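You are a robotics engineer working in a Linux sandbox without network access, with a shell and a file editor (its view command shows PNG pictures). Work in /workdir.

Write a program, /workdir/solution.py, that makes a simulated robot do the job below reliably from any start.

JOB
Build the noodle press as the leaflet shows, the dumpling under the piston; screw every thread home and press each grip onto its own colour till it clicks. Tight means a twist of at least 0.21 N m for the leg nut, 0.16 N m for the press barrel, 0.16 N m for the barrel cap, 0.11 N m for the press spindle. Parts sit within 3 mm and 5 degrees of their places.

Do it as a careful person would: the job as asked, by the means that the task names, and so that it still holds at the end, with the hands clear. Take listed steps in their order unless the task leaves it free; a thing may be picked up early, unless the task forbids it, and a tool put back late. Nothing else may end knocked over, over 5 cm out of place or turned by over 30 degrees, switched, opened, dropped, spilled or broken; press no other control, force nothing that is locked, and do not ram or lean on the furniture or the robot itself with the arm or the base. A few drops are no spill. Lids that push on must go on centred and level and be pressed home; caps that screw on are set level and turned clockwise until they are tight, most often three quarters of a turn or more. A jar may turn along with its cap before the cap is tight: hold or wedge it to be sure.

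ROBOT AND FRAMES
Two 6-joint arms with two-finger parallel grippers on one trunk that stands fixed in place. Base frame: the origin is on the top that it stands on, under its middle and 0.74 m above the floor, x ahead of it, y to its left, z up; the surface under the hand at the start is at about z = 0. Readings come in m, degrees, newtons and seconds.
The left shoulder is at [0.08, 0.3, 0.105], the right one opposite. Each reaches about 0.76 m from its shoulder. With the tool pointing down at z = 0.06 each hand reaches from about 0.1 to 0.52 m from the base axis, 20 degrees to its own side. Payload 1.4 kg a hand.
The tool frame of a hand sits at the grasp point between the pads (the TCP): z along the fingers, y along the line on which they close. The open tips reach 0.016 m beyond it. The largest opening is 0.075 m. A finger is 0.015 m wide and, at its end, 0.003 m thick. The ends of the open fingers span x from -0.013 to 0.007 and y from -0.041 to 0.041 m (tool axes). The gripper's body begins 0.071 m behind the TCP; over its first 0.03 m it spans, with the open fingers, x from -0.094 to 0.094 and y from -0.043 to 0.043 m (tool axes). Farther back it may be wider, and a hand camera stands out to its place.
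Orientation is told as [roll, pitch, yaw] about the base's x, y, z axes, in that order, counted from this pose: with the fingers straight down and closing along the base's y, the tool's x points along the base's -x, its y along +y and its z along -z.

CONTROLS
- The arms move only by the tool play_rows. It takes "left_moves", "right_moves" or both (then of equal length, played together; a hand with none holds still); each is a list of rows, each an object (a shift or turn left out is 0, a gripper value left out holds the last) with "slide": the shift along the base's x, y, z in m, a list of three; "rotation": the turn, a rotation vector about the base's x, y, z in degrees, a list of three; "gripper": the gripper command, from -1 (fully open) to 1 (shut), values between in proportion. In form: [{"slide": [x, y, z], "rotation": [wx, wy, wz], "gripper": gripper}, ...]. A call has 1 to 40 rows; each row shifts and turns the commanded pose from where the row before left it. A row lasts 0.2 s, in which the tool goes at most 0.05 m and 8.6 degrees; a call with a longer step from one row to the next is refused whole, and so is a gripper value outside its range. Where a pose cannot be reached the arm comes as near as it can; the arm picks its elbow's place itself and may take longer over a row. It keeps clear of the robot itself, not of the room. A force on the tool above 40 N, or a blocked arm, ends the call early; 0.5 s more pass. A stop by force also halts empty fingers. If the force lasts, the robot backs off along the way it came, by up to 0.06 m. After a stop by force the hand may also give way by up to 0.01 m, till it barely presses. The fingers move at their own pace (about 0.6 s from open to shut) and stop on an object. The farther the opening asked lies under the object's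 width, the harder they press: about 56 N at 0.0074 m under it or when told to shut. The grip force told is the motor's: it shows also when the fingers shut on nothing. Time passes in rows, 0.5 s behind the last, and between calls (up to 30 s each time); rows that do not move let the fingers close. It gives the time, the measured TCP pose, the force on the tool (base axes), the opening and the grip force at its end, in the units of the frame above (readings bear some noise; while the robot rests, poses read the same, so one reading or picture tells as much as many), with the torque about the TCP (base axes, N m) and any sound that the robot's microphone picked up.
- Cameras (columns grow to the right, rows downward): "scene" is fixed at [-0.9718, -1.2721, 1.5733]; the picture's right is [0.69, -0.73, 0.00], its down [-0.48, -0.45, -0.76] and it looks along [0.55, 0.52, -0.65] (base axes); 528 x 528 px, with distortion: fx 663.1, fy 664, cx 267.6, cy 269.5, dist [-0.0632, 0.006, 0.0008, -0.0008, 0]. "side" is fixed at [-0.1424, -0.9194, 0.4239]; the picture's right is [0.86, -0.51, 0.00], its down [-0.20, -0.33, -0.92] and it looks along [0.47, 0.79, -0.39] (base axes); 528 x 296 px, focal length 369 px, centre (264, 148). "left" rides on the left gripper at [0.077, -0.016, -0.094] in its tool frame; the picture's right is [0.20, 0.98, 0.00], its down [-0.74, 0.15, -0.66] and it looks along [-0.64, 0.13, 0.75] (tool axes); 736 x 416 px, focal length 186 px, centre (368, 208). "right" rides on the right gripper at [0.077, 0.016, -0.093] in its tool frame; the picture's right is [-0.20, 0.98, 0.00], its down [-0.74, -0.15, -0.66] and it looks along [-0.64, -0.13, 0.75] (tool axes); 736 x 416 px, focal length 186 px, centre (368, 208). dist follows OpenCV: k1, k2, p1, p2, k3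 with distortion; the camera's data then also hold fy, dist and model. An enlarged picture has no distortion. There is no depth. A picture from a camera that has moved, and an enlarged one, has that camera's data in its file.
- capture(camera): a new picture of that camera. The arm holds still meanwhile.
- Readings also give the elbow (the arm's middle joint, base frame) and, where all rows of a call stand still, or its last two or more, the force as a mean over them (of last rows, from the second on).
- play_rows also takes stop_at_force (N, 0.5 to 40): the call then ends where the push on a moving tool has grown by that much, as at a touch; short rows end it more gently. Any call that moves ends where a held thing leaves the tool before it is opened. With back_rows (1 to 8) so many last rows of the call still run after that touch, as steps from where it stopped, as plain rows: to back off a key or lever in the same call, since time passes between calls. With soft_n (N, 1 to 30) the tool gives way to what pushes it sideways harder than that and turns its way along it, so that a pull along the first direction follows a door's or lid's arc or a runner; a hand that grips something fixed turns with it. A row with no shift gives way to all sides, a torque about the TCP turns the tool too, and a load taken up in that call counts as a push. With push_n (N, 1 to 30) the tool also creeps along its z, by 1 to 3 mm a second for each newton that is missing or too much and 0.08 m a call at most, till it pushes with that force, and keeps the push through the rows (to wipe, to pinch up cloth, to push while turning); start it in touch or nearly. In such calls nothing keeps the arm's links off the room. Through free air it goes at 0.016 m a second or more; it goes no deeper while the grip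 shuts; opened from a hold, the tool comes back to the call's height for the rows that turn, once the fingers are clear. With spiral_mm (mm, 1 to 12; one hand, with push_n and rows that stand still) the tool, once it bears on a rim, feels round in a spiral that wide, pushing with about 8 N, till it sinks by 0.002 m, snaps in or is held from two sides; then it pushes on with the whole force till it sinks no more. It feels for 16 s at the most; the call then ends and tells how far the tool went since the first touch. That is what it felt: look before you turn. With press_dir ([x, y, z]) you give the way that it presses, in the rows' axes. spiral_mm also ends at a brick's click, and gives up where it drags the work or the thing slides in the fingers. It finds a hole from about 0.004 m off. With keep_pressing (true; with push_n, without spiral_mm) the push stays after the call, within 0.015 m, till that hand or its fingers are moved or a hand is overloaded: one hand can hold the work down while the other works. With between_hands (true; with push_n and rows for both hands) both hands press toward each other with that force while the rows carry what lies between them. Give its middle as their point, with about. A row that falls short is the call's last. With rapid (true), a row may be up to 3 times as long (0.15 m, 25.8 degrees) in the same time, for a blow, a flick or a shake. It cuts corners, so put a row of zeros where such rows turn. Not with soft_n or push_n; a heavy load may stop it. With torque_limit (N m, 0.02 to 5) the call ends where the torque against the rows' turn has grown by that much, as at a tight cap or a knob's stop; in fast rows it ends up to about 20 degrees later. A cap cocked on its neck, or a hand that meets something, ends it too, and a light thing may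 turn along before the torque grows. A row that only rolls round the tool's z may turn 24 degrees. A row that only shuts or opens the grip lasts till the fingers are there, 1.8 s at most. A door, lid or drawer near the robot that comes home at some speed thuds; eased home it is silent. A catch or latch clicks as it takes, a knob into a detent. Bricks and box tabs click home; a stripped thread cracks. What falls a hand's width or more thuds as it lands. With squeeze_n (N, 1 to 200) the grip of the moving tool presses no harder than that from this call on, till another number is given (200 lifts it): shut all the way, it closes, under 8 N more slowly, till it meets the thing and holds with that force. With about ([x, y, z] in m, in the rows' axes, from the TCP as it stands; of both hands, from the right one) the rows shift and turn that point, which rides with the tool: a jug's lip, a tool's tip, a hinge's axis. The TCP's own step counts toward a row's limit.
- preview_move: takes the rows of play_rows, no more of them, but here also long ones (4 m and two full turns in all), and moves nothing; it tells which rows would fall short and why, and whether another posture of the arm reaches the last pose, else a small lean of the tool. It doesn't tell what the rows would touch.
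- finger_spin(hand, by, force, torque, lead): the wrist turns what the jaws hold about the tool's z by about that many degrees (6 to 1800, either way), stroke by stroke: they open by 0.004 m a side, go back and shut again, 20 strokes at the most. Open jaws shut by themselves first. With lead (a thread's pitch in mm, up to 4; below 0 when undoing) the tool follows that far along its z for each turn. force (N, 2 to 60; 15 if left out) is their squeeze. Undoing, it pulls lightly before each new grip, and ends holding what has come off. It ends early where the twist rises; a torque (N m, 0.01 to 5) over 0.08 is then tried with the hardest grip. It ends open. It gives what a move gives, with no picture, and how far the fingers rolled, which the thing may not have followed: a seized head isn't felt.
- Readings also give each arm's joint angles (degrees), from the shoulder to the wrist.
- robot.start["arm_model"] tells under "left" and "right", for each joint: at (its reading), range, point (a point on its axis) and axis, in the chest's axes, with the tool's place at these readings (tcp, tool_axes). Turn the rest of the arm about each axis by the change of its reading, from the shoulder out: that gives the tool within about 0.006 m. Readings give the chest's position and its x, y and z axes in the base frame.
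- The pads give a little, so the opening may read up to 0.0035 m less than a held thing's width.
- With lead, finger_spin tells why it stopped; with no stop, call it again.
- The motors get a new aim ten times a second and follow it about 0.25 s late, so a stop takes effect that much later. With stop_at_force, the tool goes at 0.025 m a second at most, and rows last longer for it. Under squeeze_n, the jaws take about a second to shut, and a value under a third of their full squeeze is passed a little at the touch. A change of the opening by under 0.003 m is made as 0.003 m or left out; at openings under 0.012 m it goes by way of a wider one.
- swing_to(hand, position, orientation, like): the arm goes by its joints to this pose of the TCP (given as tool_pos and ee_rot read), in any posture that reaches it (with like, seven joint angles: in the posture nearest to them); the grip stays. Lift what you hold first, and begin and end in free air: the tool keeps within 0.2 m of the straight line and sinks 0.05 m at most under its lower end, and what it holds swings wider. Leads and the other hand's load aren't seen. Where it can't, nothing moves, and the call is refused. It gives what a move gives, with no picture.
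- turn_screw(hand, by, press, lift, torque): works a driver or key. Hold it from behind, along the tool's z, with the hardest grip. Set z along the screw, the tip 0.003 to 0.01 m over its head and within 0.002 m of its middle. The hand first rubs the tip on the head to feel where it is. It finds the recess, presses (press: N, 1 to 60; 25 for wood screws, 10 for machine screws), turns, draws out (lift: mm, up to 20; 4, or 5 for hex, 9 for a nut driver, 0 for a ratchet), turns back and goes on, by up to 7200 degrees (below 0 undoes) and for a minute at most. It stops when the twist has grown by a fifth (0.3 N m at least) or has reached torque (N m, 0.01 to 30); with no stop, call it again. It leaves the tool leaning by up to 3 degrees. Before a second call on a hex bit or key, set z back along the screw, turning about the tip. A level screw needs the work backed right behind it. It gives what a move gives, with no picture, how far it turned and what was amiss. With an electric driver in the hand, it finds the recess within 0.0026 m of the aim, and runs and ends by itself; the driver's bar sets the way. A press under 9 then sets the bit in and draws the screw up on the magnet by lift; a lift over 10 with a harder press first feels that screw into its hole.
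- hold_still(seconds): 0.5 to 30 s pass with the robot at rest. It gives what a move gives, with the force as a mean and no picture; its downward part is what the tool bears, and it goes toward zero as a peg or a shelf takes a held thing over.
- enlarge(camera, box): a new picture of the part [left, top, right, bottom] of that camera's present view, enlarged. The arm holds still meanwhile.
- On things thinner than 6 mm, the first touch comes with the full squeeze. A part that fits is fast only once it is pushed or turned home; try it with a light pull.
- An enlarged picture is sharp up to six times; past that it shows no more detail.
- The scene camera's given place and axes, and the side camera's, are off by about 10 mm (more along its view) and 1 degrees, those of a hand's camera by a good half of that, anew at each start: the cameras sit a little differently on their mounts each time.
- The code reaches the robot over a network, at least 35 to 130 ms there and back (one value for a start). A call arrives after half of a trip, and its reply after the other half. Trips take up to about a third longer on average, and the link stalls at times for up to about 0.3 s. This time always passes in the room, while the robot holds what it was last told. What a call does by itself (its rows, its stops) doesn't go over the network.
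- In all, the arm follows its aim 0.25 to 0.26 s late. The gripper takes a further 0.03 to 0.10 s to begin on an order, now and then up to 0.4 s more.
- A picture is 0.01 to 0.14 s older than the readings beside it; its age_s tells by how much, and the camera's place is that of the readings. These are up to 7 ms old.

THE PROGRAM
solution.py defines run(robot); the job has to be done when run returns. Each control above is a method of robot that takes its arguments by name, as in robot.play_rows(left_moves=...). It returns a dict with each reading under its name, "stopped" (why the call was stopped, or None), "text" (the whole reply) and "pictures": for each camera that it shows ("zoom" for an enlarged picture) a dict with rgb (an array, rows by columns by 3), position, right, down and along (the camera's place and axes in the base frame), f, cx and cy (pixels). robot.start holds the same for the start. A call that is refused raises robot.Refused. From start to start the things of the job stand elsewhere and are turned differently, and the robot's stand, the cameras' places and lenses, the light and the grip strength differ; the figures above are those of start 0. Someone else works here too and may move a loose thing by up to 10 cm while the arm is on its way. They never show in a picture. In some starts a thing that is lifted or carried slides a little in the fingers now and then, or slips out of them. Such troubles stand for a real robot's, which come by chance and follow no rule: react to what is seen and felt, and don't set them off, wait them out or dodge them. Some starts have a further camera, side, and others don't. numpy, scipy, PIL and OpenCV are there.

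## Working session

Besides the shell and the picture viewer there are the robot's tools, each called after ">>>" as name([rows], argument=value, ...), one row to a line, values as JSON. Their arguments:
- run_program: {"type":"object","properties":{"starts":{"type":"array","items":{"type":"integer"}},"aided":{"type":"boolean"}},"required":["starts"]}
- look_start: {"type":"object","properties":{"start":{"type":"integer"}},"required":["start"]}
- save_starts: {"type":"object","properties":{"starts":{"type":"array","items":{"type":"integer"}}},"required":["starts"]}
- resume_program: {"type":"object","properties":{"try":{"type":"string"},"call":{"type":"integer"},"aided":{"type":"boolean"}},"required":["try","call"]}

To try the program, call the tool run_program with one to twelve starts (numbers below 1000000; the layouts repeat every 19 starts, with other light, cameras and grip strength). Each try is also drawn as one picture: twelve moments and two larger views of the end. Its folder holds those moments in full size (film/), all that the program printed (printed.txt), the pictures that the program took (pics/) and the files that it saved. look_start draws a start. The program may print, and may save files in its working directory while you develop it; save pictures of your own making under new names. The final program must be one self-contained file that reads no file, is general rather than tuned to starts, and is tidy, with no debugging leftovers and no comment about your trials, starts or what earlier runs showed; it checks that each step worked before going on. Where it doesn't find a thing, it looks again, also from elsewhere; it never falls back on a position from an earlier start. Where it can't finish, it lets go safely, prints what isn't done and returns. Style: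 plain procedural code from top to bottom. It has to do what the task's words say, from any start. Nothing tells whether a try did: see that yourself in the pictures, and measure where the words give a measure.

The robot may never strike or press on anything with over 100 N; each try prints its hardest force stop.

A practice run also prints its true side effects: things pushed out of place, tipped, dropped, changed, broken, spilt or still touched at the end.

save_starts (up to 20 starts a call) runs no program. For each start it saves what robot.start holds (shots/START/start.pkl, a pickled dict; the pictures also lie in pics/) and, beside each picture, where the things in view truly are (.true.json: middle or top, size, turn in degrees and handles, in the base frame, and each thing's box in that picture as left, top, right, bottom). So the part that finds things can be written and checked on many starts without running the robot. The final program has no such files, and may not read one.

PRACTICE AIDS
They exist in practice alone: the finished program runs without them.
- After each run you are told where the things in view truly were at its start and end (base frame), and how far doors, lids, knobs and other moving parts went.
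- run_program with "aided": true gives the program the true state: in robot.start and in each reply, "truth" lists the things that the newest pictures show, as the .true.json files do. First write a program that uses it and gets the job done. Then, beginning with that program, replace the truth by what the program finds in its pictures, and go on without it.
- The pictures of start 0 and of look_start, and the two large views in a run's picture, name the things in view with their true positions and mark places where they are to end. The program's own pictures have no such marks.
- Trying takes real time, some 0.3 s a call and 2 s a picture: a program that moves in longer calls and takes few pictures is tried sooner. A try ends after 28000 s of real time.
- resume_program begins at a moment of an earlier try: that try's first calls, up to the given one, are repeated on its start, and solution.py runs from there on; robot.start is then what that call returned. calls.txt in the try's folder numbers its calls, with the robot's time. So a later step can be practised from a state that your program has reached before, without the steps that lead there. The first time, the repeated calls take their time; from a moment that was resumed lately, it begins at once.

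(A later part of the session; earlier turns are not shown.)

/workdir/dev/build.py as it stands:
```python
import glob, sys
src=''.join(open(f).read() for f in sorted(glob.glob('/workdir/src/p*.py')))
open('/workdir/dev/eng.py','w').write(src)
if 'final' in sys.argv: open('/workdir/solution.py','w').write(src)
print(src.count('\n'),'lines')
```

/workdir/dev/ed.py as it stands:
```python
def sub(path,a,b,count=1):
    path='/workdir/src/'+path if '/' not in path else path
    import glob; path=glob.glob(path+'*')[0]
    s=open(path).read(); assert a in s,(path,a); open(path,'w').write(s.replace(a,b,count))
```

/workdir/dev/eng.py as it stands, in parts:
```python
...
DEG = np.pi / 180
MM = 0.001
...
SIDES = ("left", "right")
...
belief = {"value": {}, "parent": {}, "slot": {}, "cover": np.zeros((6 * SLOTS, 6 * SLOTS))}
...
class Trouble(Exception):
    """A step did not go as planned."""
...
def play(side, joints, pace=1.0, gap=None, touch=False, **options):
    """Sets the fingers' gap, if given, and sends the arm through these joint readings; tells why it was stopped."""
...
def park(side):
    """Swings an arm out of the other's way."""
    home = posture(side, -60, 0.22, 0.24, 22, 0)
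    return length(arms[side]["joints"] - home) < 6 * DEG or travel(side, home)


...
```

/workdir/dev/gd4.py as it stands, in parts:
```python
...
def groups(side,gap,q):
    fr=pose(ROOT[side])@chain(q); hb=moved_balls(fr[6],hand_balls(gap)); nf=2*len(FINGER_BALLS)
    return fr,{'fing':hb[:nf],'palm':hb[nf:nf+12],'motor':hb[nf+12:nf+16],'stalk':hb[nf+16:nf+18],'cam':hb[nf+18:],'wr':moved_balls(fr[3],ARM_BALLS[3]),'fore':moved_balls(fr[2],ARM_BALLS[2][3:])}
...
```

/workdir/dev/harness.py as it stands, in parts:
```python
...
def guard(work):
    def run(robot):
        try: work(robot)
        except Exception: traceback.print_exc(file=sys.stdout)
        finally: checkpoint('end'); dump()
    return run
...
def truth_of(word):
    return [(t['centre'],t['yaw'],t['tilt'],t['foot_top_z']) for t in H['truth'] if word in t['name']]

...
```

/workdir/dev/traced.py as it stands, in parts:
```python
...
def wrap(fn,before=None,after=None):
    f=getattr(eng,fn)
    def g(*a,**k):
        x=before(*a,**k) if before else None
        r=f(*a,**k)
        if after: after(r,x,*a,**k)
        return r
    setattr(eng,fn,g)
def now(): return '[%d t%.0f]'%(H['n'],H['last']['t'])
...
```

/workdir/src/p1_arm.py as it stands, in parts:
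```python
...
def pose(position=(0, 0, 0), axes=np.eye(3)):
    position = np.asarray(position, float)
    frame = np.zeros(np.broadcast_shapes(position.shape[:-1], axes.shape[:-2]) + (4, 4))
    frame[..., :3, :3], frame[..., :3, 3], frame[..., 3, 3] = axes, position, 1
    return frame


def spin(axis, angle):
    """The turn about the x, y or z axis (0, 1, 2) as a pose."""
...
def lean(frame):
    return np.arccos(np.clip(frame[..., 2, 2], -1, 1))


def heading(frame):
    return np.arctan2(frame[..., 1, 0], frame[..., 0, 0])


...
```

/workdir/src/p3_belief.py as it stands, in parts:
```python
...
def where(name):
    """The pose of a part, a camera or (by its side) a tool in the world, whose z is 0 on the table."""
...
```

```bash
cd /workdir && cat > dev/backturn.py <<'E'
import re,glob,sys,numpy as np,collections
D=collections.defaultdict(list)
for r in sys.argv[1:]:
  for f in glob.glob(f'/workdir/runs/{r}_*/trace.txt'):
    prev=None;name=None
    for l in open(f):
        m=re.search(r'\] take (\w+)',l)
        if m: name=m.group(1); prev=None
        if 'askew' in l: name='off'; prev=None
        m=re.search(r'wind (-?\d+)/(-?\d+) tilt (\d+).*\], (-?\d+)\.0, ',l)
        if m:
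            done,_,tilt,yaw=map(int,m.groups())
            if prev is not None and abs(done)>40:
                back=((yaw-prev+done)*np.sign(done)+60)%360-60; D[name,int(round(tilt/7.5)*7.5)].append(back)
            prev=yaw
for k in sorted(D): v=np.array(D[k]); print(k,len(v),'mean %.0f max %.0f share>10: %.2f'%(v.mean(),v.max(),(v>10).mean()))
E
python dev/backturn.py 102 104 105
```

```text
('barrel', 0) 121 mean 1 max 21 share>10: 0.05
('barrel', 7) 86 mean -0 max 10 share>10: 0.00
('barrel', 15) 19 mean -1 max 2 share>10: 0.00
('barrel', 22) 1 mean -3 max -3 share>10: 0.00
('cap', 15) 21 mean -1 max 2 share>10: 0.00
('cap', 22) 56 mean 1 max 14 share>10: 0.02
('cap', 30) 41 mean 19 max 49 share>10: 0.71
('cap', 37) 18 mean 55 max 87 share>10: 0.89
('cap', 45) 17 mean 90 max 113 share>10: 1.00
('cap', 52) 12 mean 115 max 133 share>10: 1.00
('cap', 60) 5 mean 98 max 120 share>10: 1.00
('dumpling', 0) 8 mean 0 max 3 share>10: 0.00
('nut', 0) 253 mean 4 max 22 share>10: 0.07
('nut', 7) 298 mean 3 max 36 share>10: 0.07
('nut', 15) 2 mean -2 max 0 share>10: 0.00
('nut', 22) 12 mean 10 max 22 share>10: 0.58
('nut', 30) 15 mean 11 max 25 share>10: 0.53
('nut', 37) 14 mean 14 max 21 share>10: 0.79
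('nut', 45) 2 mean 13 max 17 share>10: 0.50
('off', 15) 29 mean 1 max 30 share>10: 0.03
('off', 22) 125 mean 1 max 55 share>10: 0.01
('off', 30) 74 mean 10 max 63 share>10: 0.36
('off', 37) 14 mean 47 max 144 share>10: 1.00
('spindle', 22) 23 mean 0 max 1 share>10: 0.00
('spindle', 30) 77 mean 0 max 2 share>10: 0.00
('spindle', 37) 43 mean 1 max 2 share>10: 0.00
('spindle', 45) 63 mean 1 max 3 share>10: 0.00
('spindle', 52) 70 mean 0 max 2 share>10: 0.00
('spindle', 60) 43 mean 0 max 2 share>10: 0.00
('spindle', 67) 3 mean 0 max 1 share>10: 0.00
```

```bash
cd /workdir && PYTHONPATH=dev:$PYTHONPATH python - <<'E'
from ed import sub
sub('p9','''def wind(side, name, angle''','''def turning_pace(grasp):
    """A tilted hand takes the whole arm round with it, and would stray from the part's axis in a hurry."""
    return np.interp(180 - lean(grasp) / DEG, (15, 25, 45), (2.4, 1.3, 0.7))


def wind(side, name, angle''')
sub('p9','''        stopped = play(side, joints, 0.8 if tilting else 2.4, gap=gap, squeeze_n=200)''','''        stopped = play(side, joints, 0.7 if tilting else turning_pace(plan["grasp"]), gap=gap, squeeze_n=200)''')
sub('p9','''        done, stopped = wind(side, name, plan["sweep"], 0.6 if gently else 2.4, gap=0, squeeze_n=squeeze, torque_limit=0.13)''','''        pace = 0.6 if gently else turning_pace(plan["grasp"])
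        done, stopped = wind(side, name, plan["sweep"], pace, gap=0, squeeze_n=squeeze, torque_limit=0.13)''')
E
python dev/build.py
cat > dev/exp_drag.py <<'E'
import sys; sys.path.insert(0,'/workdir/dev')
from traced import *
import contextlib
def run(robot):
    eng.ATTEMPTS=7
    rng=np.random.default_rng(int(robot.start['left_tool_pos'][2]*1e4))
    left=set([rng.choice(['leg 2','plate','nut 2']),rng.choice(['barrel','piston','spindle']),rng.choice(['red grip','green grip'])])
    _in=eng.install
    def install(name,holder,seats):
        if name in left:
            left.discard(name); [park(s) for s in SIDES]
            a=rng.uniform(0,6.3); d=rng.uniform(.01,.05); y=rng.uniform(-40,40)
            belief['value']['base']=belief['value']['base']@pose([d*np.cos(a),d*np.sin(a),0])@spin(2,y*DEG)
            raise Trouble('FAKE DRAG %.0f mm %.0f deg'%(d/MM,y))
        return _in(name,holder,seats)
    eng.install=install
    wrap('find_press',None,lambda r,x: print(now(),'press at',where('base')[:2,3].round(3),round(heading(where('base'))/DEG),truth_of('press base')))
    with open('trace.txt','w',buffering=1) as f, contextlib.redirect_stdout(f):
        guard(whole)(robot)
    L=open('trace.txt').read().split('\n')
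    keep=[l[:130] for l in L if l and not l.startswith((' ','==','[')) or 'FAILED' in l or 'ASKEW' in l or 'lies true' in l]
    print('\n'.join(keep[-20:]))
E
cp dev/exp_drag.py solution.py; python -c "print([(s,s%19) for s in (134,135,141,142,144,145,146,147,148,149)])"
```

```text
2859 lines
[(134, 1), (135, 2), (141, 8), (142, 9), (144, 11), (145, 12), (146, 13), (147, 14), (148, 15), (149, 16)]
```

>>> run_program(starts=[134,135,141,142,144,145,146,147], aided=true)

```text
start 134: the program ran to its end; ended at 1424 s after 832 calls; force stops 0; side effects: none; picture: runs/106_start134/film.png
truly, at the start (base frame, m): press base middle [0.33, 0.227, 0.018], turned -90.0 degrees; noodle dish middle [0.086, 0.532, 0.014], turned 18.0 degrees; press leg middle [0.493, 0.078, 0.054], turned -106.0 degrees; press leg middle [0.48, 0.03, 0.054], turned -106.0 degrees; press leg middle [0.466, -0.018, 0.054], turned -106.0 degrees; press top plate middle [0.398, 0.486, 0.009], turned -20.0 degrees; noodle die middle [0.152, 0.097, 0.008], turned 25.0 degrees; rice dumpling middle [0.482, 0.177, 0.018], turned -75.0 degrees; press piston middle [0.252, -0.169, 0.015], turned -20.0 degrees; leg nut middle [0.405, -0.14, 0.007], turned 93.0 degrees; leg nut middle [0.183, -0.036, 0.007], turned 163.0 degrees; leg nut middle [0.302, 0.04, 0.007], turned -86.0 degrees; press barrel middle [0.322, 0.705, 0.039], turned -150.0 degrees; barrel cap middle [0.102, 0.003, 0.014], turned 93.0 degrees; press spindle middle [0.449, -0.076, 0.046], turned -16.0 degrees; red spindle grip middle [0.237, 0.378, 0.011], turned -88.0 degrees
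truly, at the end (base frame, m): press base middle [0.33, 0.227, 0.018], turned -90.0 degrees; noodle dish middle [0.33, 0.225, 0.028], turned -68.0 degrees; press leg middle [0.29, 0.157, 0.062], turned -121.0 degrees; press leg middle [0.41, 0.227, 0.062], turned -92.0 degrees; press leg middle [0.289, 0.296, 0.062], turned -62.0 degrees; press top plate middle [0.35, 0.228, 0.092], turned -90.0 degrees; noodle die middle [0.33, 0.227, 0.101], turned 71.0 degrees; rice dumpling middle [0.482, 0.177, 0.018], turned -75.0 degrees; press piston middle [0.252, -0.169, 0.015], turned -20.0 degrees; leg nut middle [0.29, 0.157, 0.101], turned 99.0 degrees; leg nut middle [0.289, 0.296, 0.101], turned -132.0 degrees; leg nut middle [0.41, 0.227, 0.101], turned -56.0 degrees; press barrel middle [0.322, 0.705, 0.039], turned -150.0 degrees; barrel cap middle [0.102, 0.003, 0.014], turned 93.0 degrees; press spindle middle [0.449, -0.076, 0.046], turned -16.0 degrees; red spindle grip middle [0.237, 0.378, 0.011], turned -88.0 degrees
leg 2: FAKE DRAG 11 mm -30 deg
leg 2: the base was not found
leg 2: the base was not found
nut 3: the hand could not get round it
barrel: FAKE DRAG 44 mm 24 deg
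barrel: the base was not found
barrel: the base was not found
barrel: the base was not found
barrel: the base was not found
barrel: the base was not found
barrel: the base was not found
[831 t1420] FAILED barrel  [([0.322, 0.705], -150.0, 0, 0.0)]
Not done: barrel, dumpling, piston, cap, spindle, red grip, green grip

start 135: the program ran to its end; ended at 2581 s after 1521 calls; force stops 1, the hardest at 40 N; side effects: none; picture: runs/106_start135/film.png
truly, at the start (base frame, m): press base middle [0.188, -0.054, 0.018], turned 107.0 degrees; noodle dish middle [0.168, 0.456, 0.014], turned -174.0 degrees; press leg middle [0.411, -0.177, 0.054], turned -81.0 degrees; press leg middle [0.419, -0.226, 0.054], turned -81.0 degrees; press leg middle [0.427, -0.276, 0.054], turned -81.0 degrees; press top plate middle [0.255, 0.209, 0.009], turned 97.0 degrees; noodle die middle [0.441, 0.003, 0.008], turned 168.0 degrees; rice dumpling middle [0.516, 0.412, 0.018], turned 87.0 degrees; press piston middle [0.155, -0.424, 0.015], turned -28.0 degrees; leg nut middle [0.343, -0.241, 0.007], turned -87.0 degrees; leg nut middle [0.164, -0.274, 0.007], turned -24.0 degrees; leg nut middle [0.428, -0.44, 0.007], turned -16.0 degrees; press barrel middle [0.332, 0.402, 0.039], turned 110.0 degrees; barrel cap middle [0.306, -0.463, 0.014], turned -24.0 degrees; press spindle middle [0.437, -0.335, 0.046], turned 9.0 degrees; red spindle grip middle [0.254, -0.279, 0.011], turned 138.0 degrees
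truly, at the end (base frame, m): press base middle [0.188, -0.054, 0.018], turned 107.0 degrees; noodle dish middle [0.187, -0.054, 0.028], turned 81.0 degrees; press leg middle [0.246, -0.109, 0.062], turned -45.0 degrees; press leg middle [0.205, 0.024, 0.062], turned -15.0 degrees; press leg middle [0.111, -0.078, 0.062], turned 14.0 degrees; press top plate middle [0.168, -0.06, 0.092], turned 107.0 degrees; noodle die middle [0.188, -0.055, 0.101], turned -178.0 degrees; rice dumpling middle [0.19, -0.056, 0.115], turned 78.0 degrees; press piston middle [0.155, -0.424, 0.015], turned -28.0 degrees; leg nut middle [0.246, -0.109, 0.101], turned -64.0 degrees; leg nut middle [0.111, -0.078, 0.101], turned 23.0 degrees; leg nut middle [0.205, 0.024, 0.101], turned 68.0 degrees; press barrel middle [0.188, -0.054, 0.133], turned 108.0 degrees; barrel cap middle [0.306, -0.463, 0.014], turned -24.0 degrees; press spindle middle [0.437, -0.335, 0.046], turned 9.0 degrees; red spindle grip middle [0.254, -0.279, 0.011], turned 138.0 degrees
leg 2: FAKE DRAG 21 mm 9 deg
die: its place can't be reached with this grasp
die: it is no longer where it was
[763 t1132] ASKEW [1.1 2.7] truth [  3.  -1. -18.] 0
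dumpling: it has landed askew
[933 t1451] ASKEW [ 1.  -3.2] truth [  4.  -2. -18.] 0
dumpling: it has landed askew
[1107 t1784] ASKEW [ 0.6 -3.2] truth [ -2.  -2. -18.] 0
dumpling: it has landed askew
barrel: it slipped out of the hand
[1311 t2147] lies true [ 0.5 -0. ] truth [  0.  -1. -18.] 0
piston: FAKE DRAG 35 mm -32 deg
piston: the base was not found
piston: the base was not found
piston: the hand met something
piston: the base was not found
piston: the base was not found
piston: the base was not found
[1519 t2576] FAILED piston  [([0.155, -0.424], -28.0, 0, 0.0)]
Not done: piston, cap, spindle, red grip, green grip

start 141: the program ran to its end; ended at 2888 s after 1723 calls; force stops 1, the hardest at 46 N; side effects: none; picture: runs/106_start141/film.png
truly, at the start (base frame, m): press base middle [0.183, -0.01, 0.018], turned -13.0 degrees; noodle dish middle [0.259, 0.495, 0.014], turned 80.0 degrees; press leg middle [0.437, -0.056, 0.054], turned -100.0 degrees; press leg middle [0.429, -0.106, 0.054], turned -100.0 degrees; press leg middle [0.421, -0.155, 0.054], turned -100.0 degrees; press top plate middle [0.23, 0.254, 0.009], turned -168.0 degrees; noodle die middle [0.294, -0.248, 0.008], turned 36.0 degrees; rice dumpling middle [0.421, 0.221, 0.018], turned 17.0 degrees; press piston middle [0.388, -0.388, 0.015], turned 59.0 degrees; leg nut middle [0.251, -0.42, 0.007], turned -34.0 degrees; leg nut middle [0.39, 0.105, 0.007], turned -152.0 degrees; leg nut middle [0.289, -0.362, 0.007], turned 78.0 degrees; press barrel middle [0.611, 0.433, 0.039], turned 106.0 degrees; barrel cap middle [0.613, -0.283, 0.014], turned 179.0 degrees; press spindle middle [0.411, -0.214, 0.046], turned -10.0 degrees; red spindle grip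 middle [0.528, -0.198, 0.011], turned 35.0 degrees
truly, at the end (base frame, m): press base middle [0.182, -0.01, 0.018], turned -13.0 degrees; noodle dish middle [0.181, -0.01, 0.028], turned -51.0 degrees; press leg middle [0.241, -0.065, 0.062], turned -45.0 degrees; press leg middle [0.201, 0.067, 0.062], turned -13.0 degrees; press leg middle [0.106, -0.034, 0.062], turned 15.0 degrees; press top plate middle [0.163, -0.016, 0.092], turned 107.0 degrees; noodle die middle [0.183, -0.011, 0.101], turned 81.0 degrees; press piston middle [0.183, -0.01, 0.148], turned 115.0 degrees; leg nut middle [0.201, 0.067, 0.101], turned 33.0 degrees; leg nut middle [0.241, -0.065, 0.101], turned -171.0 degrees; leg nut middle [0.106, -0.034, 0.101], turned -159.0 degrees; press barrel middle [0.182, -0.01, 0.133], turned 74.0 degrees; barrel cap middle [0.182, -0.01, 0.176], turned 43.0 degrees; press spindle middle [0.182, -0.01, 0.208], turned 85.0 degrees; red spindle grip middle [0.178, -0.052, 0.243], turned -107.0 degrees; green spindle grip middle [0.239, -0.171, 0.011], turned 37.0 degrees
leg 2: FAKE DRAG 21 mm 9 deg
barrel: it is no longer where it was
[807 t1258] lies true [-0.4  1.2] truth [  1.   1. -18.] 0
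piston: FAKE DRAG 35 mm -32 deg
piston: the base was not found
piston: the base was not found
piston: the base was not found
piston: the base was not found
piston: the base was not found
cap: it is not where it was put
cap: it is not where it was put
green grip: FAKE DRAG 47 mm 33 deg
green grip: the hand met something
green grip: the hand met something
green grip: the hand met something
green grip: the hand met something
green grip: the hand met something
green grip: the hand met something
[1718 t2880] FAILED green grip  []
Not done: green grip

start 142: the program ran to its end; ended at 2465 s after 1407 calls; force stops 12, the hardest at 72 N; side effects: none; picture: runs/106_start142/film.png
truly, at the start (base frame, m): press base middle [0.369, -0.254, 0.018], turned 98.0 degrees; noodle dish middle [0.158, 0.192, 0.014], turned 90.0 degrees; press leg middle [0.339, -0.416, 0.054], turned -72.0 degrees; press leg middle [0.354, -0.464, 0.054], turned -72.0 degrees; press leg middle [0.37, -0.511, 0.054], turned -72.0 degrees; press top plate middle [0.291, -0.018, 0.009], turned -67.0 degrees; noodle die middle [0.088, -0.537, 0.008], turned 22.0 degrees; rice dumpling middle [0.526, 0.063, 0.018], turned -63.0 degrees; press piston middle [0.178, -0.584, 0.015], turned -113.0 degrees; leg nut middle [0.421, -0.65, 0.007], turned -172.0 degrees; leg nut middle [0.133, -0.237, 0.007], turned -26.0 degrees; leg nut middle [0.214, -0.453, 0.007], turned -164.0 degrees; press barrel middle [0.412, 0.262, 0.039], turned 95.0 degrees; barrel cap middle [0.141, -0.387, 0.014], turned -96.0 degrees; press spindle middle [0.388, -0.568, 0.046], turned 18.0 degrees; red spindle grip middle [0.15, -0.676, 0.011], turned -155.0 degrees
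truly, at the end (base frame, m): press base middle [0.341, -0.238, 0.018], turned 77.0 degrees; noodle dish middle [0.341, -0.239, 0.028], turned -50.0 degrees; press leg middle [0.263, -0.219, 0.062], turned -106.0 degrees; press leg middle [0.363, -0.314, 0.062], turned 14.0 degrees; press leg middle [0.396, -0.179, 0.062], turned -45.0 degrees; press top plate middle [0.346, -0.257, 0.092], turned -163.0 degrees; noodle die middle [0.34, -0.239, 0.101], turned 83.0 degrees; rice dumpling middle [0.34, -0.239, 0.115], turned -157.0 degrees; press piston middle [0.34, -0.238, 0.148], turned -59.0 degrees; leg nut middle [0.363, -0.314, 0.101], turned -172.0 degrees; leg nut middle [0.396, -0.179, 0.101], turned -79.0 degrees; leg nut middle [0.263, -0.219, 0.101], turned -151.0 degrees; press barrel middle [0.341, -0.238, 0.133], turned -145.0 degrees; barrel cap middle [0.341, -0.238, 0.176], turned -136.0 degrees; press spindle middle [0.341, -0.238, 0.208], turned -6.0 degrees; red spindle grip middle [0.15, -0.676, 0.011], turned -155.0 degrees
dumpling: it has landed askew
[1069 t1718] lies true [-0.1 -0.4] truth [  1.   0. -18.] 0
piston: FAKE DRAG 22 mm 12 deg
red grip: FAKE DRAG 49 mm -25 deg
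red grip: the hand met something
red grip: the hand met something
red grip: the hand met something
red grip: the hand met something
red grip: the hand met something
red grip: the hand met something
[1360 t2382] FAILED red grip  [([0.15, -0.676], -155.0, 90, 0.0)]
green grip: it is not where it was put
green grip: the hand met something
green grip: the hand met something
green grip: the hand met something
green grip: the hand met something
green grip: the hand met something
green grip: the hand met something
[1406 t2462] FAILED green grip  []
Not done: red grip, green grip

start 144: the program ran to its end; ended at 1531 s after 912 calls; force stops 1, the hardest at 48 N; side effects: none; picture: runs/106_start144/film.png
truly, at the start (base frame, m): press base middle [0.365, -0.27, 0.018], turned 178.0 degrees; noodle dish middle [0.146, 0.163, 0.014], turned -179.0 degrees; press leg middle [0.474, -0.433, 0.054], turned -110.0 degrees; press leg middle [0.457, -0.48, 0.054], turned -110.0 degrees; press leg middle [0.44, -0.528, 0.054], turned -110.0 degrees; press top plate middle [0.316, -0.014, 0.009], turned -88.0 degrees; noodle die middle [0.146, -0.131, 0.008], turned -150.0 degrees; rice dumpling middle [0.499, -0.094, 0.018], turned 168.0 degrees; press piston middle [0.207, -0.332, 0.015], turned 112.0 degrees; leg nut middle [0.201, -0.203, 0.007], turned 9.0 degrees; leg nut middle [0.272, -0.568, 0.007], turned -146.0 degrees; leg nut middle [0.238, -0.51, 0.007], turned -97.0 degrees; press barrel middle [0.407, 0.195, 0.039], turned 148.0 degrees; barrel cap middle [0.316, -0.484, 0.014], turned -44.0 degrees; press spindle middle [0.42, -0.584, 0.046], turned -20.0 degrees; red spindle grip middle [0.127, -0.588, 0.011], turned -117.0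 degrees
truly, at the end (base frame, m): press base middle [0.365, -0.27, 0.018], turned 178.0 degrees; noodle dish middle [0.367, -0.271, 0.028], turned 67.0 degrees; press leg middle [0.363, -0.35, 0.062], turned -94.0 degrees; press leg middle [0.436, -0.232, 0.062], turned -64.0 degrees; press leg middle [0.298, -0.228, 0.062], turned -32.0 degrees; press top plate middle [0.365, -0.289, 0.092], turned 178.0 degrees; noodle die middle [0.365, -0.27, 0.101], turned 120.0 degrees; rice dumpling middle [0.367, -0.268, 0.115], turned 155.0 degrees; press piston middle [0.207, -0.332, 0.015], turned 112.0 degrees; leg nut middle [0.298, -0.228, 0.101], turned -78.0 degrees; leg nut middle [0.363, -0.35, 0.101], turned -129.0 degrees; leg nut middle [0.436, -0.232, 0.101], turned -58.0 degrees; press barrel middle [0.365, -0.269, 0.133], turned 138.0 degrees; barrel cap middle [0.316, -0.484, 0.014], turned -44.0 degrees; press spindle middle [0.42, -0.584, 0.046], turned -20.0 degrees; red spindle grip middle [0.127, -0.588, 0.011], turned -117.0 degrees
plate: FAKE DRAG 10 mm 5 deg
dumpling: it is no longer where it was
[746 t1170] lies true [1.  1.7] truth [  1.   1. -18.] 0
piston: FAKE DRAG 30 mm 37 deg
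piston: the hand met something
piston: the base was not found
piston: the base was not found
piston: the base was not found
piston: the base was not found
piston: the base was not found
[910 t1525] FAILED piston  [([0.207, -0.332], 112.0, 0, 0.0)]
Not done: piston, cap, spindle, red grip, green grip

start 145: the program ran to its end; ended at 2080 s after 1186 calls; force stops 0; side effects: none; picture: runs/106_start145/film.png
truly, at the start (base frame, m): press base middle [0.31, -0.144, 0.018], turned -88.0 degrees; noodle dish middle [0.297, 0.311, 0.014], turned -51.0 degrees; press leg middle [0.468, -0.318, 0.054], turned -88.0 degrees; press leg middle [0.469, -0.368, 0.054], turned -88.0 degrees; press leg middle [0.47, -0.418, 0.054], turned -88.0 degrees; press top plate middle [0.325, 0.081, 0.009], turned -104.0 degrees; noodle die middle [0.354, -0.348, 0.008], turned -176.0 degrees; rice dumpling middle [0.496, -0.004, 0.018], turned -130.0 degrees; press piston middle [0.332, -0.505, 0.015], turned -124.0 degrees; leg nut middle [0.277, -0.351, 0.007], turned 19.0 degrees; leg nut middle [0.486, -0.236, 0.007], turned 120.0 degrees; leg nut middle [0.164, -0.368, 0.007], turned 41.0 degrees; press barrel middle [0.586, 0.145, 0.039], turned 134.0 degrees; barrel cap middle [0.245, -0.535, 0.014], turned -3.0 degrees; press spindle middle [0.472, -0.478, 0.046], turned 2.0 degrees; red spindle grip middle [0.151, -0.173, 0.011], turned -26.0 degrees
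truly, at the end (base frame, m): press base middle [0.309, -0.144, 0.018], turned -88.0 degrees; noodle dish middle [0.31, -0.144, 0.028], turned -76.0 degrees; press leg middle [0.267, -0.076, 0.062], turned -61.0 degrees; press leg middle [0.272, -0.215, 0.062], turned -30.0 degrees; press leg middle [0.389, -0.141, 0.062], turned -91.0 degrees; press top plate middle [0.329, -0.143, 0.092], turned -88.0 degrees; noodle die middle [0.309, -0.144, 0.101], turned -142.0 degrees; rice dumpling middle [0.309, -0.144, 0.115], turned -138.0 degrees; press piston middle [0.31, -0.143, 0.148], turned -61.0 degrees; leg nut middle [0.267, -0.076, 0.101], turned 66.0 degrees; leg nut middle [0.272, -0.215, 0.101], turned 131.0 degrees; leg nut middle [0.389, -0.141, 0.101], turned 143.0 degrees; press barrel middle [0.309, -0.144, 0.133], turned -168.0 degrees; barrel cap middle [0.309, -0.144, 0.176], turned 102.0 degrees; press spindle middle [0.309, -0.144, 0.208], turned 45.0 degrees; red spindle grip middle [0.279, -0.173, 0.243], turned -149.0 degrees
leg 2: FAKE DRAG 22 mm 28 deg
barrel: FAKE DRAG 34 mm -10 deg
[656 t1049] ASKEW [ 2.3 -1.5] truth [ -1.  -2. -18.] 0
dumpling: it has landed askew
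[820 t1356] lies true [-0.6 -0.4] truth [  0.   0. -18.] 0
green grip: FAKE DRAG 28 mm -23 deg
The press is built.

start 146: the program ran to its end; ended at 2887 s after 1772 calls; force stops 0; side effects: none; picture: runs/106_start146/film.png
truly, at the start (base frame, m): press base middle [0.41, 0.203, 0.018], turned 2.0 degrees; noodle dish middle [0.098, 0.457, 0.014], turned -113.0 degrees; press leg middle [0.492, 0.044, 0.054], turned -108.0 degrees; press leg middle [0.476, -0.003, 0.054], turned -108.0 degrees; press leg middle [0.46, -0.051, 0.054], turned -108.0 degrees; press top plate middle [0.345, 0.42, 0.009], turned -90.0 degrees; noodle die middle [0.197, 0.111, 0.008], turned -75.0 degrees; rice dumpling middle [0.315, 0.58, 0.018], turned -165.0 degrees; press piston middle [0.281, -0.081, 0.015], turned -49.0 degrees; leg nut middle [0.461, -0.217, 0.007], turned -82.0 degrees; leg nut middle [0.193, 0.251, 0.007], turned -65.0 degrees; leg nut middle [0.368, 0.0, 0.007], turned -144.0 degrees; press barrel middle [0.5, 0.609, 0.039], turned 149.0 degrees; barrel cap middle [0.193, -0.284, 0.014], turned -89.0 degrees; press spindle middle [0.441, -0.107, 0.046], turned -18.0 degrees; red spindle grip middle [0.275, 0.123, 0.011], turned -4.0 degrees
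truly, at the end (base frame, m): press base middle [0.41, 0.203, 0.018], turned 1.0 degrees; noodle dish middle [0.409, 0.205, 0.028], turned -153.0 degrees; press leg middle [0.409, 0.283, 0.062], turned -90.0 degrees; press leg middle [0.341, 0.162, 0.062], turned -152.0 degrees; press leg middle [0.48, 0.165, 0.062], turned -29.0 degrees; press top plate middle [0.428, 0.194, 0.092], turned -120.0 degrees; noodle die middle [0.411, 0.203, 0.101], turned -27.0 degrees; rice dumpling middle [0.412, 0.204, 0.115], turned 143.0 degrees; press piston middle [0.411, 0.204, 0.148], turned -11.0 degrees; leg nut middle [0.409, 0.283, 0.101], turned -65.0 degrees; leg nut middle [0.48, 0.165, 0.101], turned -2.0 degrees; leg nut middle [0.341, 0.162, 0.101], turned -137.0 degrees; press barrel middle [0.41, 0.204, 0.133], turned 134.0 degrees; barrel cap middle [0.41, 0.204, 0.176], turned 0.0 degrees; press spindle middle [0.41, 0.204, 0.208], turned -11.0 degrees; red spindle grip middle [0.369, 0.212, 0.243], turned -177.0 degrees
leg 3: it did not go in
leg 3: it did not go in
leg 3: it did not go in
plate: FAKE DRAG 48 mm 30 deg
nut 1: the fingers did not close on it
nut 1: it was not found
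[1094 t1588] lies true [1.1 0.3] truth [  1.   0. -18.] 0
spindle: FAKE DRAG 18 mm -13 deg
green grip: FAKE DRAG 46 mm -39 deg
green grip: the base was not found
green grip: the base was not found
green grip: the base was not found
green grip: the base was not found
green grip: the base was not found
green grip: the base was not found
[1771 t2882] FAILED green grip  []
Not done: green grip

start 147: the program ran to its end; ended at 2092 s after 1217 calls; force stops 0; side effects: none; picture: runs/106_start147/film.png
truly, at the start (base frame, m): press base middle [0.327, 0.242, 0.018], turned -84.0 degrees; noodle dish middle [0.161, 0.674, 0.014], turned 13.0 degrees; press leg middle [0.446, 0.086, 0.054], turned -90.0 degrees; press leg middle [0.446, 0.036, 0.054], turned -90.0 degrees; press leg middle [0.446, -0.014, 0.054], turned -90.0 degrees; press top plate middle [0.141, 0.483, 0.009], turned 27.0 degrees; noodle die middle [0.395, 0.405, 0.008], turned 60.0 degrees; rice dumpling middle [0.589, 0.523, 0.018], turned 105.0 degrees; press piston middle [0.225, -0.108, 0.015], turned 59.0 degrees; leg nut middle [0.452, -0.153, 0.007], turned 137.0 degrees; leg nut middle [0.317, 0.021, 0.007], turned -70.0 degrees; leg nut middle [0.115, 0.189, 0.007], turned 19.0 degrees; press barrel middle [0.475, 0.727, 0.039], turned 42.0 degrees; barrel cap middle [0.327, -0.073, 0.014], turned 85.0 degrees; press spindle middle [0.445, -0.074, 0.046], turned 0.0 degrees; red spindle grip middle [0.246, -0.19, 0.011], turned 147.0 degrees
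truly, at the end (base frame, m): press base middle [0.327, 0.242, 0.018], turned -84.0 degrees; noodle dish middle [0.328, 0.242, 0.028], turned -107.0 degrees; press leg middle [0.295, 0.169, 0.062], turned -115.0 degrees; press leg middle [0.406, 0.251, 0.062], turned -86.0 degrees; press leg middle [0.28, 0.307, 0.062], turned -55.0 degrees; press top plate middle [0.347, 0.246, 0.092], turned -84.0 degrees; noodle die middle [0.327, 0.243, 0.101], turned 35.0 degrees; rice dumpling middle [0.329, 0.242, 0.115], turned 129.0 degrees; leg nut middle [0.28, 0.307, 0.101], turned -175.0 degrees; leg nut middle [0.295, 0.169, 0.101], turned -66.0 degrees; leg nut middle [0.406, 0.251, 0.101], turned 26.0 degrees; press barrel middle [0.327, 0.243, 0.133], turned 146.0 degrees; barrel cap middle [0.327, 0.243, 0.176], turned 151.0 degrees; press spindle middle [0.327, 0.243, 0.208], turned -3.0 degrees; red spindle grip middle [0.285, 0.245, 0.243], turned -174.0 degrees; green spindle grip middle [0.369, 0.241, 0.243], turned 141.0 degrees
plate: FAKE DRAG 27 mm -13 deg
[629 t1007] ASKEW [-3.7  0.5] truth [ -3.   2. -18.] 0
dumpling: it has landed askew
[792 t1314] lies true [-1.5 -1.5] truth [  2.  -1. -18.] 0
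spindle: FAKE DRAG 19 mm 20 deg
green grip: FAKE DRAG 17 mm -5 deg
The press is built.
```

```bash
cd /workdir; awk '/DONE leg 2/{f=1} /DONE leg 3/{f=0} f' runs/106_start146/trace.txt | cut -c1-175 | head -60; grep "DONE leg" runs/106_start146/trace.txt
```

```text
[195 t247] DONE leg 2  [([0.341, 0.161], -148.0, 0, 0.014)]
== [195] leg 2  sim 247 real 262 (waiting 181)
[195 t247] take leg 3 left cost 2.12 placing 0.96 tilt 30 [ 0.451 -0.045  0.007]
   [215 t268] fit [-1.7  1.4 33.8 -0.5 -0. ] [-1.5  1.6 33.9 -0.4 -0.6] F[4 0 0] T-0.05 g13.3 [([0.48, 0.167], -118.0, 1, 0.047)]
   [221 t277] fit [ 4.6 -0.2 21.5  0.4 -1.1] [ 5.1 -0.1 22.   0.4 -1.3] F[-4  1  2] T-0.01 g13.3 [([0.483, 0.162], -118.0, 1, 0.036)]
   [223 t279] fit [ 6.1  0.4 30.8  0.6 -1.4] [ 6.1 -0.1 29.6  0.9 -1.1] F[ 1 -1 -3] T0.00 g13.3 [([0.484, 0.162], -118.0, 1, 0.043)]
   [229 t288] fit [ 3.1  1.  21.4 -0.2 -0.7] [ 4.6  2.3 21.8 -0.2 -0.7] F[-4  3  1] T-0.03 g13.3 [([0.483, 0.166], -119.0, 1, 0.036)]
   [231 t290] fit [ 4.5  1.8 30.9 -0.2 -0.7] [ 4.4  1.8 30.3 -0.1 -0.7] F[ 0  0 -4] T-0.01 g13.3 [([0.483, 0.166], -119.0, 1, 0.044)]
   [237 t298] fit [ 1.  -2.5 21.1 -0.  -0.6] [ 2.2 -2.9 21.4 -0.1 -0.7] F[ 1 -1  7] T0.01 g13.3 [([0.479, 0.163], -120.0, 1, 0.036)]
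   [239 t300] fit [ 0.2 -3.4 28.8 -0.2 -0.3] [-0.1 -3.4 28.4 -0.1 -0.3] F[ 0  0 -3] T0.01 g13.3 [([0.477, 0.163], -120.0, 1, 0.042)]
   [245 t308] fit [ 4.   2.5 21.   0.1 -0.8] [ 4.6  3.4 21.4 -0.  -0.8] F[2 0 5] T0.01 g13.3 [([0.483, 0.167], -118.0, 1, 0.036)]
   [247 t309] fit [ 5.3  3.2 31.2 -0.3 -0.8] [ 5.3  3.  30.9 -0.2 -0.8] F[-2  1 -3] T0.02 g13.3 [([0.484, 0.166], -118.0, 1, 0.045)]
   [253 t318] fit [ 0.8 -1.7 20.8  0.3 -0.7] [ 1.4 -1.3 21.2  0.3 -0.7] F[-5  1  0] T0.03 g13.3 [([0.478, 0.164], -118.0, 1, 0.036)]
   [254 t320] lowered [ 1.4 -1.1 20.5  0.5 -1. ] F[-1  1 10] T-0.05 g13.3 [([0.478, 0.164], -118.0, 1, 0.036)]
   [255 t320] fit [ 1.4 -1.1 20.5  0.5 -1. ] [ 1.5 -1.2 20.9  0.4 -1. ] F[-1  1 10] T-0.05 g13.3 [([0.478, 0.164], -118.0, 1, 0.036)]
   [257 t322] fit [ 1.5 -1.6 30.8  0.4 -1.4] [ 1.3 -1.5 30.2  0.5 -1.4] F[ 0  0 -3] T-0.03 g13.3 [([0.478, 0.164], -118.0, 1, 0.044)]
   [263 t330] SLID leg 3 0.90 [ 4.4  1.2  1.9  0.6 -5.5  3. ]
   [263 t330] fit [ 4.   2.1 20.6 -0.  -0.9] [ 9.   3.7 23.4  0.3 -6.5] F[-5  2  0] T-0.03 g13.3 [([0.483, 0.167], -120.0, 1, 0.036)]
   [265 t332] fit [ 8.5  3.7 29.2  0.2 -6.5] [ 8.   3.6 28.4  0.1 -5.9] F[ 0  1 -4] T0.02 g13.3 [([0.482, 0.167], -120.0, 1, 0.04)]
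   [271 t341] fit [ 2.7 -1.6 21.7  0.4 -1. ] [ 3.2 -1.9 22.5  0.2 -0.1] F[2 0 8] T0.03 g13.3 [([0.479, 0.162], -122.0, 4, 0.036)]
   [273 t343] fit [ 2.2 -1.6 31.2  0.2  0.3] [ 1.7 -2.  31.1  0.2  0.2] F[-4  1 -2] T0.00 g13.3 [([0.478, 0.163], -122.0, 4, 0.044)]
   [279 t351] fit [ 2.4  2.4 22.2 -0.1 -0.8] [ 3.1  3.4 22.6 -0.3 -0.7] F[2 0 6] T-0.04 g13.3 [([0.482, 0.167], -122.0, 3, 0.036)]
   [281 t352] fit [ 2.2  3.2 30.4 -0.2 -0.5] [ 1.9  2.8 29.8 -0.2 -0.4] F[-1  0 -3] T0.01 g13.3 [([0.48, 0.167], -122.0, 4, 0.043)]
   [282 t354] NOT ENTERED [ 1.7  2.4 55.3 -0.2 -0.4] F[-4  1 -3] T0.05 g13.3
leg 3: it did not go in
[283 t354] set down leg 3
   [288 t365] lowered [1.1 0.9 0.8 0.2 0.4] F[ 0 -2  7] T0.00 g13.3 [([0.149, 0.538], -2.0, 2, 0.0)]
   [294 t373] looked from elsewhere base 0.75 [([0.41, 0.203], 2.0, 0, 0.0)]
[294 t373] press at [0.403 0.205] 2 [([0.41, 0.203, 0.018], 2.0, 0, [0.0, 0.036])]
[294 t373] take leg 3 left cost 1.77 placing 0.95 tilt 15 [ 0.14   0.541 -0.   ]
   [315 t398] fit [ 0.7  0.1 33.1 -0.4  0. ] [ 0.8  0.8 32.9 -0.5  0. ] F[ 2 -1  0] T-0.02 g13.3 [([0.48, 0.166], -118.0, 2, 0.047)]
   [321 t406] fit [ 3.6  0.4 21.   0.5 -1.1] [ 4.1  0.7 21.4  0.6 -1.2] F[-4  1 -2] T0.06 g13.3 [([0.482, 0.164], -119.0, 0, 0.036)]
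   [323 t408] fit [ 4.8  1.4 31.8  0.8 -1.4] [ 4.6  0.9 31.6  0.7 -1.4] F[-4  2 -3] T0.01 g13.3 [([0.482, 0.164], -119.0, 0, 0.046)]
   [329 t416] fit [ 2.   1.7 20.9 -0.1 -1. ] [ 2.2  2.5 21.5 -0.1 -1.1] F[-4  2  1] T-0.04 g13.3 [([0.482, 0.167], -119.0, 1, 0.036)]
   [331 t418] fit [ 3.5  2.7 31.  -0.1 -1.2] [ 3.2  2.7 30.8 -0.1 -1.1] F[-5  2 -2] T0.01 g13.3 [([0.483, 0.167], -119.0, 1, 0.045)]
   [337 t426] fit [ 3.6 -0.5 20.9  0.5 -1.2] [ 4.2 -0.1 21.5  0.6 -1.3] F[-5  2  0] T0.00 g13.3 [([0.482, 0.163], -118.0, 0, 0.036)]
   [339 t428] fit [ 6.1  1.1 31.9  0.8 -1.6] [ 5.3 -0.  31.8  0.7 -1.6] F[-4  1 -3] T0.01 g13.3 [([0.483, 0.163], -118.0, 0, 0.046)]
   [345 t436] fit [ 2.2  0.5 20.8 -0.1 -0.8] [ 2.8  2.2 21.8 -0.1 -1. ] F[-4  3  3] T-0.03 g13.3 [([0.483, 0.166], -118.0, 1, 0.036)]
   [347 t437] fit [ 4.   1.8 30.5 -0.2 -1.2] [ 3.5  2.  30.  -0.2 -1.1] F[-5  2 -2] T0.02 g13.3 [([0.483, 0.166], -118.0, 1, 0.044)]
   [353 t445] fit [ 2.5 -1.8 21.4  0.5 -0.8] [ 2.9 -1.7 21.8  0.6 -0.7] F[-6  1  1] T0.08 g13.3 [([0.481, 0.162], -119.0, 0, 0.036)]
   [355 t447] fit [ 2.9 -1.8 29.1  0.6 -0.7] [ 2.6 -1.9 28.6  0.6 -0.7] F[ 1  0 -1] T0.03 g13.3 [([0.481, 0.162], -119.0, 0, 0.042)]
   [361 t455] fit [ 1.2  1.3 21.9 -0.  -0.7] [ 1.4  1.9 22.1 -0.  -0.7] F[-4  1  0] T-0.05 g13.3 [([0.482, 0.166], -115.0, 1, 0.036)]
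   [363 t457] fit [-0.6  1.6 30.3 -0.1 -0.5] [-0.8  1.1 29.9 -0.  -0.4] F[-2  1 -3] T0.01 g13.3 [([0.48, 0.166], -115.0, 1, 0.043)]
   [369 t465] fit [ 4.1  1.3 21.6  0.5 -1.2] [ 4.3  1.2 22.   0.5 -1.2] F[-3  1  1] T0.02 g13.3 [([0.483, 0.164], -120.0, 0, 0.036)]
   [371 t467] fit [ 3.7  2.5 31.9  0.6 -1.2] [ 3.7  2.2 31.7  0.6 -1.2] F[-4  1 -2] T0.00 g13.3 [([0.483, 0.165], -120.0, 0, 0.045)]
   [377 t475] fit [ 3.3  1.  21.7 -0.3 -1. ] [ 3.6  1.6 22.1 -0.3 -1. ] F[-3  2  1] T-0.02 g13.3 [([0.483, 0.165], -115.0, 1, 0.036)]
   [379 t476] fit [ 3.3  1.7 33.4 -0.3 -1.1] [ 3.2  1.5 33.2 -0.3 -1.1] F[-5  1 -3] T-0.01 g13.3 [([0.483, 0.165], -115.0, 1, 0.047)]
   [380 t478] NOT ENTERED [ 4.3  1.2 59.8 -0.3 -1.1] F[-5  1 -4] T0.00 g13.3
leg 3: it did not go in
[381 t478] set down leg 3
   [386 t488] lowered [ 3.  -0.2  1.5  0.   0.7] F[ 0 -2 13] T-0.01 g13.3 [([0.109, 0.521], -15.0, 2, 0.0)]
   [393 t496] looked from elsewhere base 0.76 [([0.41, 0.203], 2.0, 0, 0.0)]
[393 t496] press at [0.402 0.205] 2 [([0.41, 0.203, 0.018], 2.0, 0, [0.0, 0.036])]
[393 t496] take leg 3 left cost 2.35 placing 1.14 tilt 15 [0.101 0.523 0.   ]
   [412 t521] fit [ 0.8  0.2 31.4  0.3 -0.1] [ 1.1  0.2 30.6  0.2 -0.2] F[ 5 -2  0] T-0.03 g13.3 [([0.48, 0.166], -28.0, 1, 0.045)]
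   [418 t529] fit [ 0.7 -1.6 20.  -0.5 -0.4] [ 0.5 -1.3 20.2 -0.5 -0.5] F[-5  2 -2] T0.04 g13.3 [([0.48, 0.165], -28.0, 1, 0.035)]
   [420 t531] fit [ 2.  -0.4 31.1 -0.5 -0.5] [ 2.  -0.3 30.9 -0.5 -0.5] F[-3  0 -3] T0.05 g13.3 [([0.48, 0.167], -28.0, 1, 0.045)]
   [426 t539] fit [-0.  -3.4 20.8 -1.1  0.4] [ 0.5 -3.4 21.5 -1.1  0.5] F[-4  2  3] T-0.04 g13.3 [([0.482, 0.165], -28.0, 1, 0.036)]
   [428 t541] fit [ 0.2 -3.4 29.9 -1.   0.6] [ 0.4 -2.9 29.4 -0.9  0.5] F[-3  1 -2] T-0.02 g13.3 [([0.482, 0.165], -28.0, 1, 0.043)]
   [434 t549] fit [-0.  -4.2 21.1 -0.8 -0.3] [-0.4 -4.5 21.6 -0.8 -0.4] F[-4  1  1] T0.02 g13.3 [([0.482, 0.163], -29.0, 0, 0.036)]
[165 t209] DONE leg 1  [([0.408, 0.282], -88.0, 0, 0.014)]
[195 t247] DONE leg 2  [([0.341, 0.161], -148.0, 0, 0.014)]
[522 t663] DONE leg 3  [([0.48, 0.165], -29.0, 0, 0.014)]
```

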